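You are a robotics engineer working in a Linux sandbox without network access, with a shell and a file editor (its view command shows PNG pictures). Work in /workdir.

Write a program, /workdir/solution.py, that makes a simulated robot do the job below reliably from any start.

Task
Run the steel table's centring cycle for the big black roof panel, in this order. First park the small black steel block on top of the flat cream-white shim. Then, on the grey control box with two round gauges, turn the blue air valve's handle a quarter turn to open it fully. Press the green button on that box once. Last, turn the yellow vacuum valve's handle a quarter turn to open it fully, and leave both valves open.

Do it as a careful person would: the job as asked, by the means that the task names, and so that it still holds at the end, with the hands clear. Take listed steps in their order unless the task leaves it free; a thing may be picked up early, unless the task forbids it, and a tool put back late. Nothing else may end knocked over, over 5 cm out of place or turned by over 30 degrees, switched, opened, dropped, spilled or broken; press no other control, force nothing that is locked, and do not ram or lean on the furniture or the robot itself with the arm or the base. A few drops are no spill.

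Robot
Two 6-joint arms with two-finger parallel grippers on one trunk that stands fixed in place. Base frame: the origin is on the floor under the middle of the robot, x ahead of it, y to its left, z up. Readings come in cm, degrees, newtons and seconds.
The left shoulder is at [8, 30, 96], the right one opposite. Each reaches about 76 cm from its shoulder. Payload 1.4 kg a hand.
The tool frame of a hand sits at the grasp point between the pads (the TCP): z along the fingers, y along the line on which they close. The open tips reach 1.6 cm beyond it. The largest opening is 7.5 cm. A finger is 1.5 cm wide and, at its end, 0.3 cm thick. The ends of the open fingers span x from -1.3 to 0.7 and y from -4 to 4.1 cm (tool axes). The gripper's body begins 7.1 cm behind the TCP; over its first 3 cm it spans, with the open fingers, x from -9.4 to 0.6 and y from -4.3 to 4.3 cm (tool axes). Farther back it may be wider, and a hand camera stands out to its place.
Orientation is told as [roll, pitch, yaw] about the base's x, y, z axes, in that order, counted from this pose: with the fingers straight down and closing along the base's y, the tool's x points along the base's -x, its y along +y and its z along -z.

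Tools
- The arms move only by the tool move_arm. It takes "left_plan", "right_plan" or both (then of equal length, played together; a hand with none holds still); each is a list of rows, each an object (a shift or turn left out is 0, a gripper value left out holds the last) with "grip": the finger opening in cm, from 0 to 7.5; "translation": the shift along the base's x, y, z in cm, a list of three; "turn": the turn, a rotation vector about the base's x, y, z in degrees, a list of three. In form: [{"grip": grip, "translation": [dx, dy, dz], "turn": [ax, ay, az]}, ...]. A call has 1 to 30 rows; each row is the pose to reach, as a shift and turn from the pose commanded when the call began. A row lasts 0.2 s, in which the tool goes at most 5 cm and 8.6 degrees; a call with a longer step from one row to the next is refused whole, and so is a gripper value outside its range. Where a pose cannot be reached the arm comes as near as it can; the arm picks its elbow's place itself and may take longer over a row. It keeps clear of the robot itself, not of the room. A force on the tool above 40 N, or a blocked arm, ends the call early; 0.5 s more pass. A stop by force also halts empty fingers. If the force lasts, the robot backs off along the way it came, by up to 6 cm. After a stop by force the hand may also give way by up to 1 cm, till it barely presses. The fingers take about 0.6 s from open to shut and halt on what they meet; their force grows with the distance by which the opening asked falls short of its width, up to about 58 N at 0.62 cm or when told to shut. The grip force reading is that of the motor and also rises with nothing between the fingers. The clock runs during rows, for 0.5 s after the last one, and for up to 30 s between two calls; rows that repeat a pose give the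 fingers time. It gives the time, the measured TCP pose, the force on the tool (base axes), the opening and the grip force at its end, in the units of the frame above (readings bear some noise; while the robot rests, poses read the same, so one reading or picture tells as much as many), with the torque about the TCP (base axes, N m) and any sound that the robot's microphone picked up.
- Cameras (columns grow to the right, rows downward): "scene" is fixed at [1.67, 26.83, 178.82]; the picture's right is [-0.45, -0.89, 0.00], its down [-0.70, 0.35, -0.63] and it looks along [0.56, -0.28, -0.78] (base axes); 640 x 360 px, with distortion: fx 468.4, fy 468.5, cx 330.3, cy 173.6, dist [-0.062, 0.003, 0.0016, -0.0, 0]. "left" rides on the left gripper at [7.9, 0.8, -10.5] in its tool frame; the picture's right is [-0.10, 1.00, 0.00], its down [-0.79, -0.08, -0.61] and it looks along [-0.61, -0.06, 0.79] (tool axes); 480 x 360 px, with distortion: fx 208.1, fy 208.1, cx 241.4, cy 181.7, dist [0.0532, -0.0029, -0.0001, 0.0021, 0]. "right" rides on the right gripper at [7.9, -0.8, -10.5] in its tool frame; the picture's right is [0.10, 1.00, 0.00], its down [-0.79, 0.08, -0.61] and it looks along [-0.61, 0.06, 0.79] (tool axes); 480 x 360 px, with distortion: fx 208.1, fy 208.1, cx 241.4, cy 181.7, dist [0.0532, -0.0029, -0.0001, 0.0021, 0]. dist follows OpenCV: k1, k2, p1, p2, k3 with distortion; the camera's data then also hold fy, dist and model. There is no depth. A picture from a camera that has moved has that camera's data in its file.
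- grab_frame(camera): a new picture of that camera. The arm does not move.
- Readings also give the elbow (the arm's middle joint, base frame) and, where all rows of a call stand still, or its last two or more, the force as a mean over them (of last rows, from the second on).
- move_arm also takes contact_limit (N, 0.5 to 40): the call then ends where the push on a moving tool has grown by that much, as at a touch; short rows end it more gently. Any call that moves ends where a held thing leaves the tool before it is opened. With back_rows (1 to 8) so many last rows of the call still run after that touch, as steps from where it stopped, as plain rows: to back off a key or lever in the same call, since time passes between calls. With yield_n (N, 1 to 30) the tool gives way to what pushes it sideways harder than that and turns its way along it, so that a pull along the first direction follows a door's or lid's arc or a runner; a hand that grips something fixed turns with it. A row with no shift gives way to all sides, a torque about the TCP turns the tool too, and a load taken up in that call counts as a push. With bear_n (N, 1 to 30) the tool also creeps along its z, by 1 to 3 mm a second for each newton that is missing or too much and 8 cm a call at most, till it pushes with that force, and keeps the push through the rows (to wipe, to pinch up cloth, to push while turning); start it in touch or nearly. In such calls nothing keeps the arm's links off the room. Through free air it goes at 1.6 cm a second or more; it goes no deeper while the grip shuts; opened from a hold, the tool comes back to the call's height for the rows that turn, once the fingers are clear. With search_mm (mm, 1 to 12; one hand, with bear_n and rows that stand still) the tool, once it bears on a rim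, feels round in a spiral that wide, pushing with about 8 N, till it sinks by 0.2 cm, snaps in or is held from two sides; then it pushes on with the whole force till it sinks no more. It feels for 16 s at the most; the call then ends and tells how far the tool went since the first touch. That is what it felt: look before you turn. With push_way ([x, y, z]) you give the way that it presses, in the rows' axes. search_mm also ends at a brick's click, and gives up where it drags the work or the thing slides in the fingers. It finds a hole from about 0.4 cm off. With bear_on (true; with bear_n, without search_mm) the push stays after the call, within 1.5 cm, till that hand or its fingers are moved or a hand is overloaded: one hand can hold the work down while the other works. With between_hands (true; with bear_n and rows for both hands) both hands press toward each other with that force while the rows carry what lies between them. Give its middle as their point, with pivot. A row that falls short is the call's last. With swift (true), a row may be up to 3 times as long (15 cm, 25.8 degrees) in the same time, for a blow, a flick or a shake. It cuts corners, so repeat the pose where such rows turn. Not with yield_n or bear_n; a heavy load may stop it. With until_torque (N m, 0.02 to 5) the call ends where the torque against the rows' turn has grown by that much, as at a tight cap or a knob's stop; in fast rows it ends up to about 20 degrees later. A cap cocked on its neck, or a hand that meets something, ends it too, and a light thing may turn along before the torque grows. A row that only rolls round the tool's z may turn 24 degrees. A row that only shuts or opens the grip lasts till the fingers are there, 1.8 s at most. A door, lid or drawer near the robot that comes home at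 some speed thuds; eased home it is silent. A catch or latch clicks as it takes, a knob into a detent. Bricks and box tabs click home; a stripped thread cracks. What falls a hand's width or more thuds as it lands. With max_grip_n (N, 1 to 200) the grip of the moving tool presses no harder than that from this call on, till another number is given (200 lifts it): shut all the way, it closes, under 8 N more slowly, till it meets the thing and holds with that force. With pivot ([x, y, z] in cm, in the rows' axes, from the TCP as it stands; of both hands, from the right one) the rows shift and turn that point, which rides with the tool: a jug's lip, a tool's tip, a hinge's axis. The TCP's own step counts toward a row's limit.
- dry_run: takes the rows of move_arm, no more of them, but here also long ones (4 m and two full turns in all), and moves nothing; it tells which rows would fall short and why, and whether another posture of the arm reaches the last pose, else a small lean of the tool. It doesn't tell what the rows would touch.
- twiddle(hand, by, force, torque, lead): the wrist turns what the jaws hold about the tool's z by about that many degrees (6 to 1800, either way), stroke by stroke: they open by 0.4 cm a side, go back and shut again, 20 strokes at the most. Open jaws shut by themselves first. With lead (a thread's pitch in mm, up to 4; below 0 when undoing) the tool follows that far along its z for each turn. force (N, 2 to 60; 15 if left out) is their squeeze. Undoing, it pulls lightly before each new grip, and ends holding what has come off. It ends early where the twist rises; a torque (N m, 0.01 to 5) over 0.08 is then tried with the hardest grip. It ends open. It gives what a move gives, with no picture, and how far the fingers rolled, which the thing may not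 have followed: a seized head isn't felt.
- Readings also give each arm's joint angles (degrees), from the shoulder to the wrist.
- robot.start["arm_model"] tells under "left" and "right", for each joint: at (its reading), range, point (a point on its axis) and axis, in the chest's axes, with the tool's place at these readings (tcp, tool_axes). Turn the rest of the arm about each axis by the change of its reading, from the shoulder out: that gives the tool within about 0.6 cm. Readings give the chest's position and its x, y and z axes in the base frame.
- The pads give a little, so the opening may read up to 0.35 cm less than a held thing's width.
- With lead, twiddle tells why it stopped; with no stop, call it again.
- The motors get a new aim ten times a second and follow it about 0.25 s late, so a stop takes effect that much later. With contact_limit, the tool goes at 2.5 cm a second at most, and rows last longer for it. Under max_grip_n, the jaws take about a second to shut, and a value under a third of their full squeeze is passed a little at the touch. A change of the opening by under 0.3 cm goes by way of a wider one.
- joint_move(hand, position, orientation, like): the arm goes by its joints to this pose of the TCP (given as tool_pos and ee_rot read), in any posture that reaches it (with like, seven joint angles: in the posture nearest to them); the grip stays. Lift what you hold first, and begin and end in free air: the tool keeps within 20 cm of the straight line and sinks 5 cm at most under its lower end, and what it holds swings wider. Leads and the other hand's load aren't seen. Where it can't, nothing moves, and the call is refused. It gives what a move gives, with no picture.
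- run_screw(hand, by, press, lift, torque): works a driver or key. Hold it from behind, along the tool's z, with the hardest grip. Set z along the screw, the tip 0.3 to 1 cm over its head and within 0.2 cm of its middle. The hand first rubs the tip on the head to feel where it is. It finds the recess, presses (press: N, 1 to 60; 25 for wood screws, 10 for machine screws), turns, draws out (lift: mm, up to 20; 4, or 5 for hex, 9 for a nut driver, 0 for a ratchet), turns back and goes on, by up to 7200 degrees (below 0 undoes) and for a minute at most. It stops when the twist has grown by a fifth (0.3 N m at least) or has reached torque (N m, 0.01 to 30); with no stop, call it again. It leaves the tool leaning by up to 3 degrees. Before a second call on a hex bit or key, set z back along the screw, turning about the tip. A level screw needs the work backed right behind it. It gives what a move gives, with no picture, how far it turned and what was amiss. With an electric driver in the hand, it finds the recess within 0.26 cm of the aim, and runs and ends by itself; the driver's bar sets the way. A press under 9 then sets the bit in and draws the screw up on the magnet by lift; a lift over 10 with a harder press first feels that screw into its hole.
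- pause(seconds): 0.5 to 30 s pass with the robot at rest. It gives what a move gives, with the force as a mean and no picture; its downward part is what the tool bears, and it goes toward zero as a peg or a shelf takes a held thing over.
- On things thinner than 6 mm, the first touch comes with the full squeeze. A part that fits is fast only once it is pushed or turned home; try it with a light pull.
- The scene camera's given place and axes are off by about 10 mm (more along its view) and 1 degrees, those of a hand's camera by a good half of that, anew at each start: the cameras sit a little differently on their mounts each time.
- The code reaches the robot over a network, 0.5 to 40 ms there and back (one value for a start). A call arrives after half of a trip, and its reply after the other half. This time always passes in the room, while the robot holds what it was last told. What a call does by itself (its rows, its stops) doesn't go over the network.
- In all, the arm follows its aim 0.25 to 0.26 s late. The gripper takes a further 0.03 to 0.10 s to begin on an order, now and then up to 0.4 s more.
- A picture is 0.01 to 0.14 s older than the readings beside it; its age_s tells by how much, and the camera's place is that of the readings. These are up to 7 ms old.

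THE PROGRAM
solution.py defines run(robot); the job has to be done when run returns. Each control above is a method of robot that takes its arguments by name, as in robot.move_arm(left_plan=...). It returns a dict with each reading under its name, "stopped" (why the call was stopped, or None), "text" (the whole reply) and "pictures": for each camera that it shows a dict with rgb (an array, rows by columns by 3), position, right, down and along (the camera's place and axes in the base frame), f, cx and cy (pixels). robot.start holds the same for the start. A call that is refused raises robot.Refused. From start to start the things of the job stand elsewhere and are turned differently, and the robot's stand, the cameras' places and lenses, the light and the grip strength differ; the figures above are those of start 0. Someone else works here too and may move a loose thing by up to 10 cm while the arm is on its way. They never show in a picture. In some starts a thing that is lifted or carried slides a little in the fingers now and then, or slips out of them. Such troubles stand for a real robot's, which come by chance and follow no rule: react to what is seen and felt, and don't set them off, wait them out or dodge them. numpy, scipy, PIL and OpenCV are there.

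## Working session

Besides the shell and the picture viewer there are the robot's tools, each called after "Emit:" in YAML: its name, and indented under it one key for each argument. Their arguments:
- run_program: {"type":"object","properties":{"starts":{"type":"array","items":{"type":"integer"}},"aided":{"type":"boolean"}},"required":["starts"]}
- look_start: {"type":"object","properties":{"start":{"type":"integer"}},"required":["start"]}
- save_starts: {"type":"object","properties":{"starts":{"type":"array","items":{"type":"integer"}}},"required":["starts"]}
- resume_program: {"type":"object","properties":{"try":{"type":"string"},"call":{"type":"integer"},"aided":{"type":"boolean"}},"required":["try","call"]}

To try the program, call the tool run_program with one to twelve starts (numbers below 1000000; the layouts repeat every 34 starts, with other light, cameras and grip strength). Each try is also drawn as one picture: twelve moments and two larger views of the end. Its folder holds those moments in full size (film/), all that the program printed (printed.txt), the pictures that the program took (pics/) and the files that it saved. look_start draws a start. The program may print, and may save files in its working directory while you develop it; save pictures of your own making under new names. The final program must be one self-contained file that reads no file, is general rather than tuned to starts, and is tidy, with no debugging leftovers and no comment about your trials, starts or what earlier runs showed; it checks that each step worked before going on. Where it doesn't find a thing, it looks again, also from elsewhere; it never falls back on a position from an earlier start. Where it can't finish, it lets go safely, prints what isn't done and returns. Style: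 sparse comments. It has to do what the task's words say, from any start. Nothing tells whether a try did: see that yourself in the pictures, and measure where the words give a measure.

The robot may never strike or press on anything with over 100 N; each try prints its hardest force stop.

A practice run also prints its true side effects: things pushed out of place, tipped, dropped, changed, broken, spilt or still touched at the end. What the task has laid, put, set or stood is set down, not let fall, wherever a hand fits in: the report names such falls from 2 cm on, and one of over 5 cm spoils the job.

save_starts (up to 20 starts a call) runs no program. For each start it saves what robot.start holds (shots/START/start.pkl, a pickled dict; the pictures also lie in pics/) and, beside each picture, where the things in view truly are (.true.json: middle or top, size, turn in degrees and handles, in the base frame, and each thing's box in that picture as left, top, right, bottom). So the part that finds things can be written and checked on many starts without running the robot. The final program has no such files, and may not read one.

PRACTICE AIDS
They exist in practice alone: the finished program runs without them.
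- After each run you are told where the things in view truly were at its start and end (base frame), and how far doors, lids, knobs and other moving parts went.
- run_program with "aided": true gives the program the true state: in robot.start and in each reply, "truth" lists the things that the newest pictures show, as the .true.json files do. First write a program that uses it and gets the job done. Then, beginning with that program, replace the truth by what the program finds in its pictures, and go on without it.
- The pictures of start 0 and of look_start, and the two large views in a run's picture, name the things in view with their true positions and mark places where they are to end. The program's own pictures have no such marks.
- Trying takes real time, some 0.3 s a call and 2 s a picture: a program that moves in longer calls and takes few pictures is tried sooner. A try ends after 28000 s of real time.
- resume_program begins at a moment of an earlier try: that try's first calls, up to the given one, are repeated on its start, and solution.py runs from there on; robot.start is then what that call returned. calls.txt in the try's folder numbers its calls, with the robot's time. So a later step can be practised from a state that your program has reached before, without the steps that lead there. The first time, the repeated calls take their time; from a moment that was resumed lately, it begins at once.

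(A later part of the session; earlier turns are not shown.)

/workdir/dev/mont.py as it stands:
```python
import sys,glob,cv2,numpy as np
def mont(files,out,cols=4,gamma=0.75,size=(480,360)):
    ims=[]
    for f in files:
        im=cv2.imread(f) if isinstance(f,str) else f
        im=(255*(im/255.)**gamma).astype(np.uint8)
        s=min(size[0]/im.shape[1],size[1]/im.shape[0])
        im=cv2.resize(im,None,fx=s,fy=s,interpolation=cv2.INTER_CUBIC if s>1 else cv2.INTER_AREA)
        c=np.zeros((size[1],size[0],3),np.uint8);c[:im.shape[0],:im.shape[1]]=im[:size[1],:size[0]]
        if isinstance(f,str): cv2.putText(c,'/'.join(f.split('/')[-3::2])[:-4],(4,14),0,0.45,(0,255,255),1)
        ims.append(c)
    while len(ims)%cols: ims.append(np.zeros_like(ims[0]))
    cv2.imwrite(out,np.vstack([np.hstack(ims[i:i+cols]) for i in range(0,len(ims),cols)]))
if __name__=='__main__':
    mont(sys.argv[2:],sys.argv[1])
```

View /workdir/v/a.png

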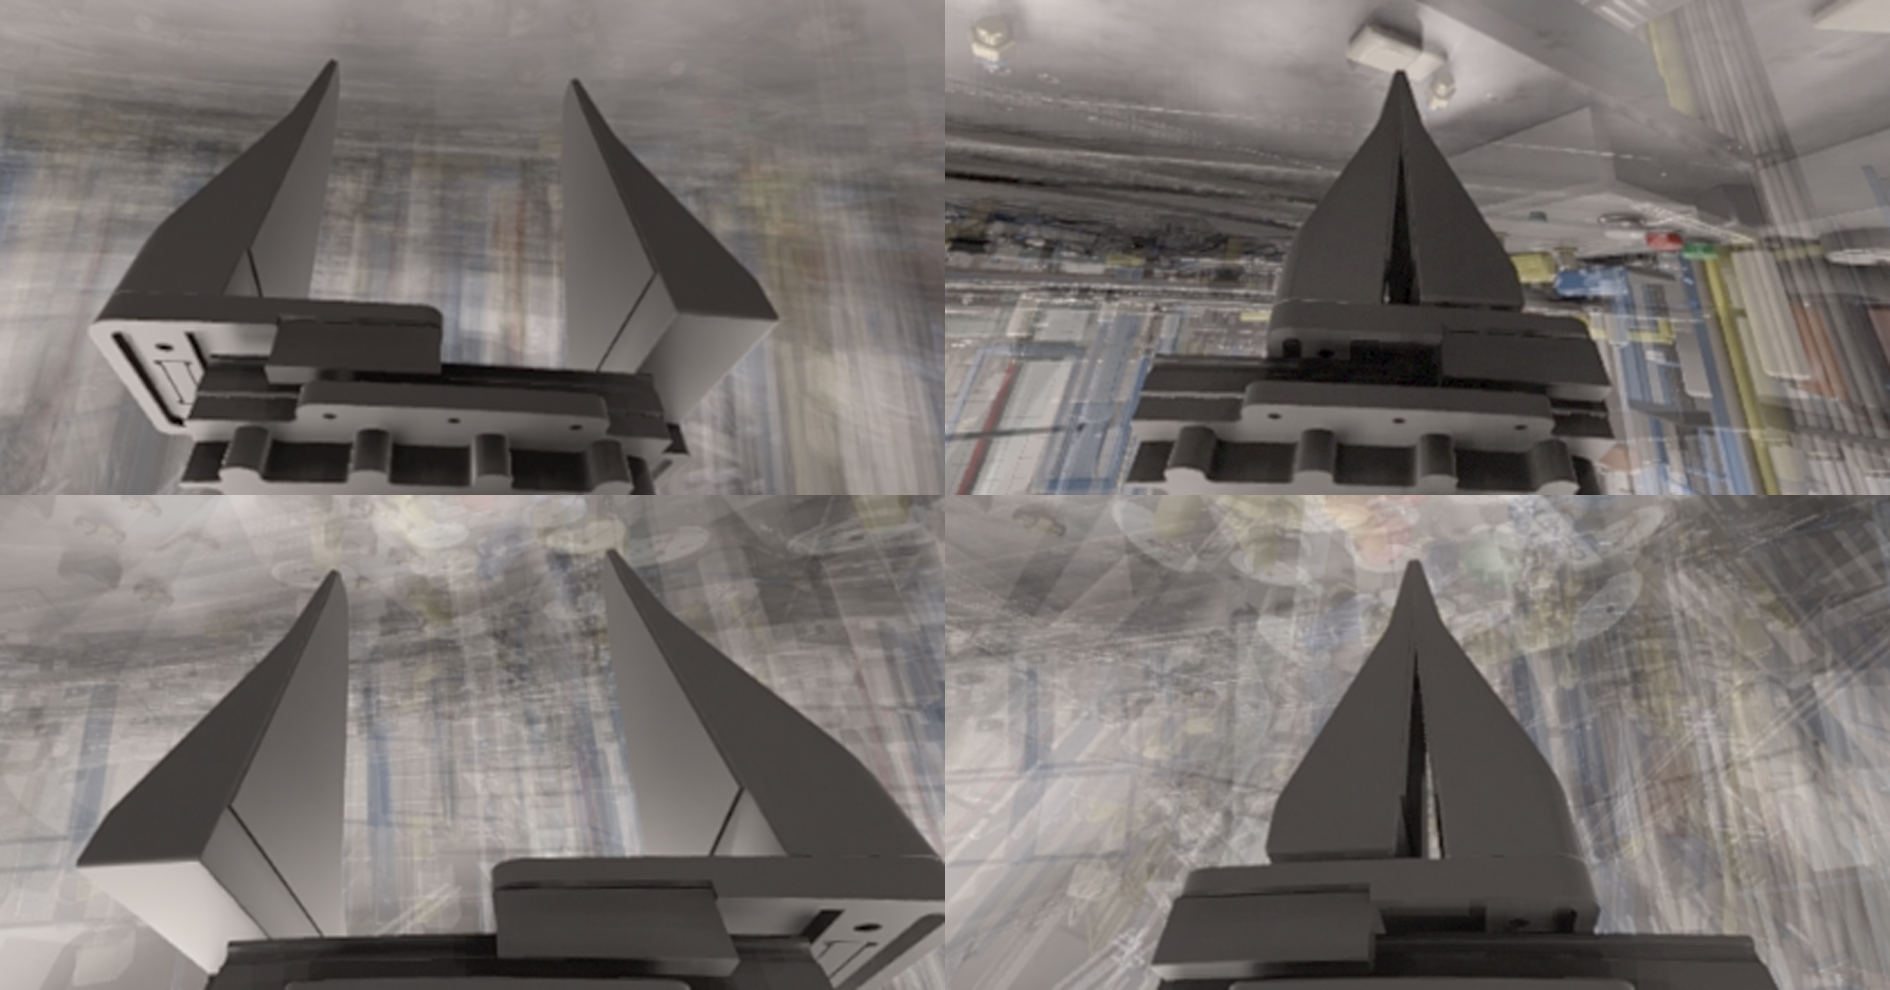

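```bash
cd /workdir; cat > dev/fing.py <<'E'
import pickle,numpy as np,cv2,sys
from scipy.spatial.transform import Rotation as Rot
from scipy.optimize import least_squares
from scipy.ndimage import map_coordinates,gaussian_filter,gaussian_filter1d
np.set_printoptions(precision=2,suppress=True,linewidth=200)
R0=np.diag([-1.,1,-1])
def nominal(h):
    ps=[];Rs=[]
    for i in range(34):
        s=pickle.load(open(f'shots/{i}/start.pkl','rb'))
        p=s['pictures'][h];R=Rot.from_euler('xyz',s[h+'_ee_rot'],degrees=True).as_matrix()@R0;t=np.array(s[h+'_tool_pos'])
        ps.append(R.T@(p['position']-t));Rs.append(R.T@np.array([p['right'],p['down'],p['along']]).T)
    return np.mean(ps,0),Rot.from_matrix(Rs).mean().as_matrix(),p
NOM={h:nominal(h) for h in ('left','right')}
def pj(p,c):
    x=c[...,0]/c[...,2];y=c[...,1]/c[...,2];k1,k2,p1,p2,k3=p['dist'];r=x*x+y*y;k=1+k1*r+k2*r*r
    return np.stack([p['f']*(x*k+2*p1*x*y+p2*(r+2*x*x))+p['cx'],p['fy']*(y*k+p1*(r+2*y*y)+2*p2*x*y)+p['cy']],-1)
def proj(h,m,P):
    t,R,p=NOM[h];R=Rot.from_rotvec(m[3:],degrees=True).as_matrix()@R
    return pj(p,(P-t-m[:3])@R)
def ray(h,uv):
    t,R,p=NOM[h]
    x=cv2.undistortPoints(np.array([[uv]],float),np.array([[p['f'],0,p['cx']],[0,p['fy'],p['cy']],[0,0,1]]),np.array(p['dist']))[0,0]
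    return R@[*x,1]
if __name__=='__main__':
    print(NOM['left'][:2],NOM['right'][:2])
    c=lambda u,v:np.array([(u+.5)/2.25-.5+40,(v+.5)/2.25-.5+140])
    f=lambda m:np.r_[(proj('right',m,np.array([[.65,3.88,1.6],[.65,-3.88,1.6]]))-[c(575,79),c(333,60)]).ravel(),(proj('right',m,np.array([[.65,0,1.6]]))-c(455,70)).ravel(),m[:3]/.4,m[3:]/.4]
    r=least_squares(f,np.zeros(6));m=r.x;print(m,r.fun)
    t=NOM['right'][0]+m[:3];Rm=Rot.from_rotvec(m[3:],degrees=True).as_matrix()
    for uv in [(612,130),(700,220),(755,283),(778,318),(657,272),(678,313),(290,120),(163,222),(118,290),(249,250),(1382-945,125),(1417-945,120),(1301-945,225),(1507-945,255)]:
        d=Rm@ray('right',c(*uv));print(uv,t+d*(.6-t[0])/d[0])
    for uv,y in [((564,95),3.78),((562,130),3.78),((568,370),4.),((339,85),-3.78),((310,295),-3.95)]:
        d=Rm@ray('right',c(*uv));print(uv,t+d*(y-t[1])/d[1])
E
python3 dev/fing.py
```

```text
(array([  7.92,   0.77, -10.51]), array([[-0.1 , -0.79, -0.61],
       [ 1.  , -0.08, -0.06],
       [ 0.  , -0.61,  0.79]])) (array([  7.91,  -0.78, -10.47]), array([[ 0.1 , -0.79, -0.61],
       [ 1.  ,  0.08,  0.06],
       [-0.  , -0.61,  0.79]]))
[ 1.1  -0.09 -0.16  0.    0.21  0.02] [ 0.53  0.07 -0.73 -0.22  0.22 -0.19  2.76 -0.24 -0.4   0.    0.53  0.05]
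(612, 130) [ 0.6   4.42 -0.71]
(700, 220) [ 0.6   5.65 -3.67]
(755, 283) [ 0.6   6.11 -5.18]
(778, 318) [ 0.6   6.17 -5.88]
(657, 272) [ 0.6   4.13 -5.09]
(678, 313) [ 0.6   4.23 -5.93]
(290, 120) [ 0.6  -4.36 -1.28]
(163, 222) [ 0.6  -5.93 -4.58]
(118, 290) [ 0.6  -5.98 -6.01]
(249, 250) [ 0.6  -4.08 -5.13]
(437, 125) [ 0.6  -0.51 -1.05]
(472, 120) [ 0.6   0.46 -0.74]
(356, 225) [ 0.6  -2.13 -4.43]
(562, 255) [ 0.6   2.21 -4.85]
(564, 95) [-0.28  3.78  1.96]
(562, 130) [-1.17  3.78  1.18]
(568, 370) [-5.84  4.   -4.32]
(339, 85) [-0.6  -3.78  1.97]
(310, 295) [-5.16 -3.95 -2.81]
```

```bash
cd /workdir; cat > dev/fing2.py <<'E'
import sys;sys.path.insert(0,'dev')
from fing import *
par0=np.array([.6,1.6, .3,.6,-.8,2.15, -1.2,1.1,-5.3,.22, .03,.35])
def segs(q):
    x,za,y1,y2,z2,y3,xi,zi,xj,yj,yc,yd=q
    return np.array([[(x,y1,1.2),(x,y2,z2)],[(x,y2,z2),(x,y3,-4.4)],[(xi,.03,zi),(xj,yj,-3.3)],[(x,yc,0),(x,yd,-5)],[(x,.08,za),(x,.18,za)]])
N=[6,8,8,6,3]
def pts(q,o):
    S=segs(q);P=[];T=[]
    for k,((a,b),n) in enumerate(zip(S,N)):
        if o<5 and k in(2,3): continue
        f=(np.arange(n)+.5)/n
        for s in (1,-1):
            P.append((a+f[:,None]*(b-a)+[0,o/2,0])*[1,s,1]);T.append(np.tile((b-a)*[1,s,1],(n,1)))
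    return np.vstack(P),np.vstack(T)
def grads(ims):
    g=np.log(np.mean(ims,0).mean(2)+12);g=gaussian_filter(g,.7)
    return np.gradient(g)[::-1]
def normals(h,m,P,T):
    u=proj(h,m,P);d=proj(h,m,P+.01*T)-u;d/=np.linalg.norm(d,axis=1)[:,None]
    return u,np.c_[d[:,1],-d[:,0]]
def samp(a,u): return map_coordinates(a,[u[...,1],u[...,0]],order=1,mode='nearest')
def coarse(h,G,o):
    P,T=pts(par0,o);u,n=normals(h,np.zeros(6),P,T)
    g=np.arange(-1.5,1.51,.1);M=np.stack(np.meshgrid(g,g,g),-1).reshape(-1,3)
    u=proj(h,np.zeros(6),P[None]-M[:,None])
    s=np.minimum(np.abs(samp(G[0],u)*n[:,0]+samp(G[1],u)*n[:,1]),.06).mean(1)
    return np.r_[M[s.argmax()],0,0,0],s.max()
def measure(h,m,G,q,o,reach):
    P,T=pts(q,o);u,n=normals(h,m,P,T);s=np.arange(-reach,reach+.01,.1)
    uu=u[:,None]+s[:,None]*n[:,None]
    e=np.abs(samp(G[0],uu)*n[:,:1]+samp(G[1],uu)*n[:,1:]);e=gaussian_filter1d(e,3,axis=1)
    k=e.argmax(1);w=np.minimum(e.max(1)/.04,1)*(k>0)*(k<len(s)-1)
    return u+s[k,None]*n,n,w
if __name__=='__main__':
  data={}
  for i in range(34):
    s=pickle.load(open(f'shots/{i}/start.pkl','rb'))
    for h in NOM: data[i,h]=[(grads([s['pictures'][h]['rgb']]),7.5)]
  for i in (0,3,9):
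    log=pickle.load(open(f'runs/006_start{i}/log.pkl','rb'))
    for h in NOM:
        acc={}
        for tag,r in log:
            if 'left_tool_pos' in r: last=r
            if h in r['pictures']: acc.setdefault(round(last[h+'_opening']/1.5),[]).append((r['pictures'][h]['rgb'],last[h+'_opening']))
        data[i,h]=[(grads([a for a,b in acc[k]]),np.mean([b for a,b in acc[k]])) for k in (5,2,0)]
  M={}
  for k,v in data.items():
    M[k],sc=coarse(k[1],*v[0]);print(k,M[k][:3],round(sc,3),[round(o,2) for g,o in v])
  q=par0.copy();keys=list(data)
  for it,reach in enumerate((4,3,2,2)):
    meas={k:[measure(k[1],M[k],G,q,o,reach) for G,o in data[k]] for k in keys}
    def res1(k,m,q):
        return np.concatenate([((proj(k[1],m,pts(q,o)[0])-u)*n).sum(1)*w/.4 for (G,o),(u,n,w) in zip(data[k],meas[k])]+[m[:3]/.45,m[3:]/.4])
    def f(x): return np.concatenate([res1(k,x[12+6*j:18+6*j],x[:12]) for j,k in enumerate(keys)]+[(x[:12]-par0)/.3])
    from scipy.sparse import lil_matrix
    ns=[len(res1(k,M[k],q)) for k in keys];J=lil_matrix((sum(ns)+12,12+6*len(keys)));J[:,:12]=1;a=0
    for j,n_ in enumerate(ns): J[a:a+n_,12+6*j:18+6*j]=1;a+=n_
    r=least_squares(f,np.r_[q,np.concatenate([M[k] for k in keys])],jac_sparsity=J,loss='soft_l1',f_scale=1.5,max_nfev=15)
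    q=r.x[:12];M={k:r.x[12+6*j:18+6*j] for j,k in enumerate(keys)}
    print(q,np.median(np.abs(r.fun))*.4,np.mean(list(M.values()),0),np.std(list(M.values()),0))
  pickle.dump((q,M),open('dev/fing.pkl','wb'))
  ims=[]
  for k in keys[:16]:
    im=pickle.load(open(f'shots/{k[0]}/start.pkl','rb'))['pictures'][k[1]]['rgb']
    im=(255*(im[...,::-1]/255.)**.6).astype(np.uint8);im=cv2.resize(im[130:330,40:440],None,fx=1.2,fy=1.2)
    for u in proj(k[1],M[k],pts(q,7.5)[0]): cv2.circle(im,tuple(int(v) for v in (u+.5-[40,130])*1.2),1,(0,0,255))
    ims.append(im)
  cv2.imwrite('v/a.png',np.vstack([np.hstack(ims[k:k+4]) for k in range(0,16,4)]))
E
time python3 dev/fing2.py
```

```text
(0, 'left') [-0.7  0.2  0.9] 0.058 [np.float64(7.45), np.float64(3.03), np.float64(0.0)]
(0, 'right') [ 1.2 -0.1 -0.2] 0.056 [np.float64(7.48), np.float64(3.0), np.float64(0.01)]
(1, 'left') [-0.6 -0.2  0.1] 0.054 [7.5]
(1, 'right') [0.2 0.7 0.6] 0.045 [7.5]
(2, 'left') [-0.7 -0.6  1. ] 0.052 [7.5]
(2, 'right') [-0.5  0.2  0.6] 0.043 [7.5]
(3, 'left') [0.5 0.1 0.4] 0.056 [np.float64(7.52), np.float64(3.0), np.float64(0.0)]
(3, 'right') [ 0.  -0.3  0.4] 0.055 [np.float64(7.48), np.float64(3.01), np.float64(0.0)]
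(4, 'left') [-0.4 -0.1  0.3] 0.056 [7.5]
(4, 'right') [ 0.2  0.2 -1. ] 0.045 [7.5]
(5, 'left') [-0.9 -0.3  0.3] 0.054 [7.5]
(5, 'right') [0.1 0.4 0.1] 0.049 [7.5]
(6, 'left') [-0.1 -0.3  0.7] 0.053 [7.5]
(6, 'right') [-0.3  0.2 -0.5] 0.05 [7.5]
(7, 'left') [0.  0.5 0.5] 0.052 [7.5]
(7, 'right') [-1.   0.2  0.6] 0.049 [7.5]
(8, 'left') [-0.3 -0.1  0. ] 0.051 [7.5]
(8, 'right') [ 0.2  0.3 -0.7] 0.049 [7.5]
(9, 'left') [ 0.  -0.4  1.3] 0.059 [np.float64(7.47), np.float64(3.02), np.float64(0.01)]
(9, 'right') [ 0.8 -0.1  0. ] 0.054 [np.float64(7.49), np.float64(2.99), np.float64(0.02)]
(10, 'left') [ 0.2 -0.3 -0.9] 0.054 [7.5]
(10, 'right') [ 0.8 -0.7 -1. ] 0.051 [7.5]
(11, 'left') [-0.4  0.2 -0.2] 0.053 [7.5]
(11, 'right') [-0.9  0.1  0.2] 0.044 [7.5]
(12, 'left') [ 1.   0.2 -0.7] 0.055 [7.5]
(12, 'right') [ 0.  -0.5 -0.1] 0.047 [7.5]
(13, 'left') [ 0.2 -0.3  0. ] 0.052 [7.5]
(13, 'right') [ 0.6 -0.3 -0.2] 0.052 [7.5]
(14, 'left') [-0.4  0.   0.6] 0.051 [7.5]
(14, 'right') [ 0.3 -0.1 -0.1] 0.045 [7.5]
(15, 'left') [ 0.5 -0.1  0.7] 0.054 [7.5]
(15, 'right') [-0.2 -0.3  1. ] 0.044 [7.5]
(16, 'left') [-0.3 -0.2  1.1] 0.054 [7.5]
(16, 'right') [0.4 0.  0. ] 0.044 [7.5]
(17, 'left') [-0.3 -0.4  0.5] 0.056 [7.5]
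(17, 'right') [ 0.2  0.4 -0.7] 0.055 [7.5]
(18, 'left') [ 0.7 -0.1 -0.5] 0.055 [7.5]
(18, 'right') [-0.3  0.2  0.3] 0.045 [7.5]
(19, 'left') [ 0.5  0.4 -0.1] 0.053 [7.5]
(19, 'right') [-0.4 -0.4  0.4] 0.052 [7.5]
(20, 'left') [ 0.  -0.3  0.6] 0.057 [7.5]
(20, 'right') [ 0.6  0.5 -0.4] 0.047 [7.5]
(21, 'left') [-0.1 -0.5 -0.1] 0.052 [7.5]
(21, 'right') [-1.  -0.3  0.5] 0.05 [7.5]
(22, 'left') [-0.2 -0.2 -0.3] 0.054 [7.5]
(22, 'right') [0.8 0.5 0. ] 0.048 [7.5]
(23, 'left') [ 0.7  0.4 -0.5] 0.051 [7.5]
(23, 'right') [-0.9 -0.1 -0.1] 0.049 [7.5]
(24, 'left') [0.  0.2 0.6] 0.053 [7.5]
(24, 'right') [-0.2  0.7  0.9] 0.046 [7.5]
(25, 'left') [-0.7  0.4  0.2] 0.051 [7.5]
(25, 'right') [-0.1 -0.1  0.9] 0.047 [7.5]
(26, 'left') [-0.4 -0.2  1.5] 0.038 [7.5]
(26, 'right') [-0.7 -0.1  0.4] 0.048 [7.5]
(27, 'left') [ 0.4 -0.1  0.1] 0.053 [7.5]
(27, 'right') [-0.6  0.   1.2] 0.047 [7.5]
(28, 'left') [-0.4  0.   0.9] 0.059 [7.5]
(28, 'right') [ 0.9  0.2 -0.5] 0.057 [7.5]
(29, 'left') [0.3 0.2 0.3] 0.055 [7.5]
(29, 'right') [-0.7  0.1  0.4] 0.049 [7.5]
(30, 'left') [-0.9 -0.2  0.7] 0.055 [7.5]
(30, 'right') [-0.9 -0.1  0.9] 0.049 [7.5]
(31, 'left') [0.2 0.4 0.1] 0.058 [7.5]
(31, 'right') [0.2 0.5 0.1] 0.057 [7.5]
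(32, 'left') [ 0.3  0.5 -0.6] 0.052 [7.5]
(32, 'right') [ 1.  -0.1 -1.2] 0.046 [7.5]
(33, 'left') [ 0.5 -0.1 -0.5] 0.053 [7.5]
(33, 'right') [ 0.1 -0.6  0.3] 0.051 [7.5]
[ 0.78  1.44  0.21  0.6  -1.02  1.99 -2.16 -0.03 -4.82  0.16 -0.08  0.26] 0.22598358911606625 [-0.01 -0.07  0.27 -0.18  0.07 -0.22] [0.53 0.31 0.6  0.38 0.35 0.35]
[ 0.79  1.22  0.16  0.62 -1.32  1.9  -2.54 -0.89 -4.6   0.15 -0.11  0.24] 0.20283164716437707 [-0.   -0.06  0.09 -0.17  0.03 -0.18] [0.53 0.32 0.6  0.35 0.35 0.34]
[ 0.79  1.21  0.16  0.62 -1.33  1.89 -2.6  -0.96 -4.54  0.14 -0.12  0.24] 0.1969589630646112 [-0.   -0.05  0.08 -0.16  0.03 -0.14] [0.53 0.32 0.59 0.36 0.33 0.35]
[ 0.79  1.2   0.15  0.62 -1.34  1.89 -2.63 -1.01 -4.54  0.14 -0.12  0.24] 0.19762469924849949 [-0.   -0.05  0.08 -0.16  0.02 -0.14] [0.53 0.32 0.6  0.37 0.33 0.35]
real	2m19.387s
user	2m0.836s
sys	0m9.237s
```

View /workdir/v/a.png

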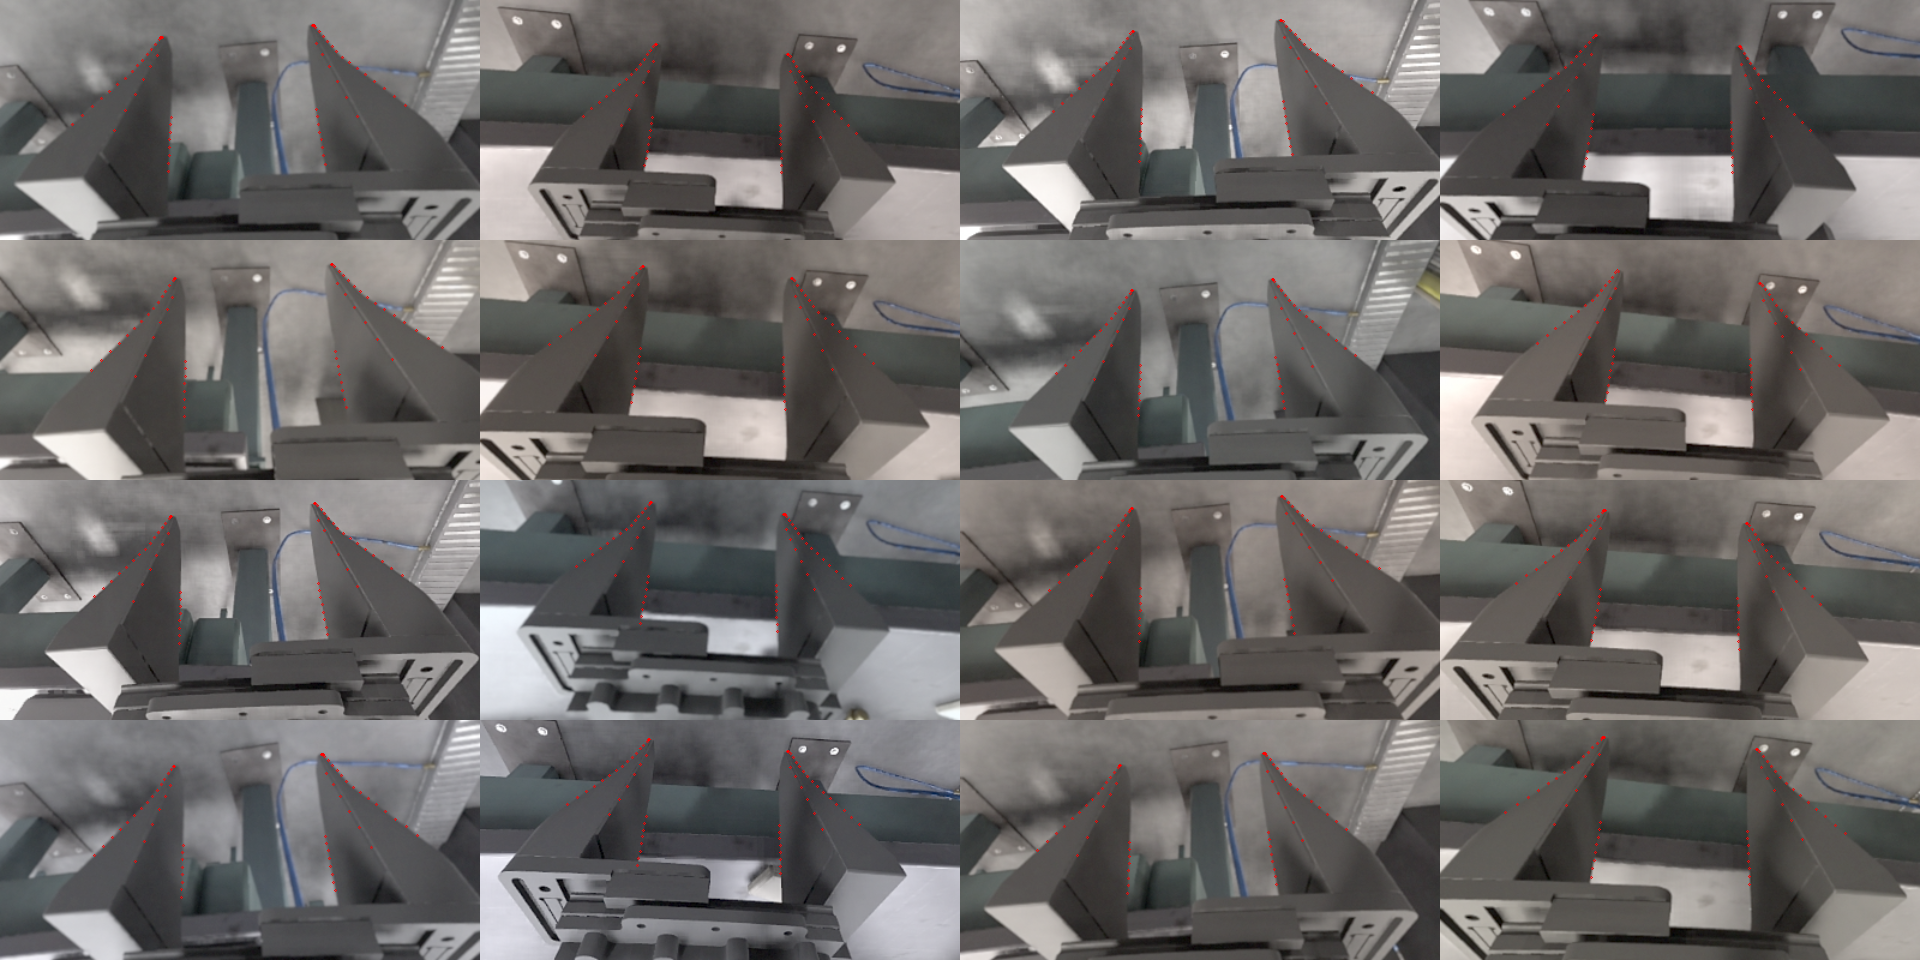

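```bash
cd /workdir; cat > dev/e4.py <<'E'
import sys;sys.path.insert(0,'dev')
from e1 import *
from mont import mont
log=pickle.load(open(f'runs/006_start3/log.pkl','rb'))
ims=[r['pictures']['left']['rgb'][::-1,::-1,::-1][150:] for tag,r in log if 'left' in r['pictures'] and tag in('L1','L4','L5','L8','L10','L12')]
mont(ims,'v/a.png',2,.8,(960,420))
E
python3 dev/e4.py
```

```text
(no output)
```

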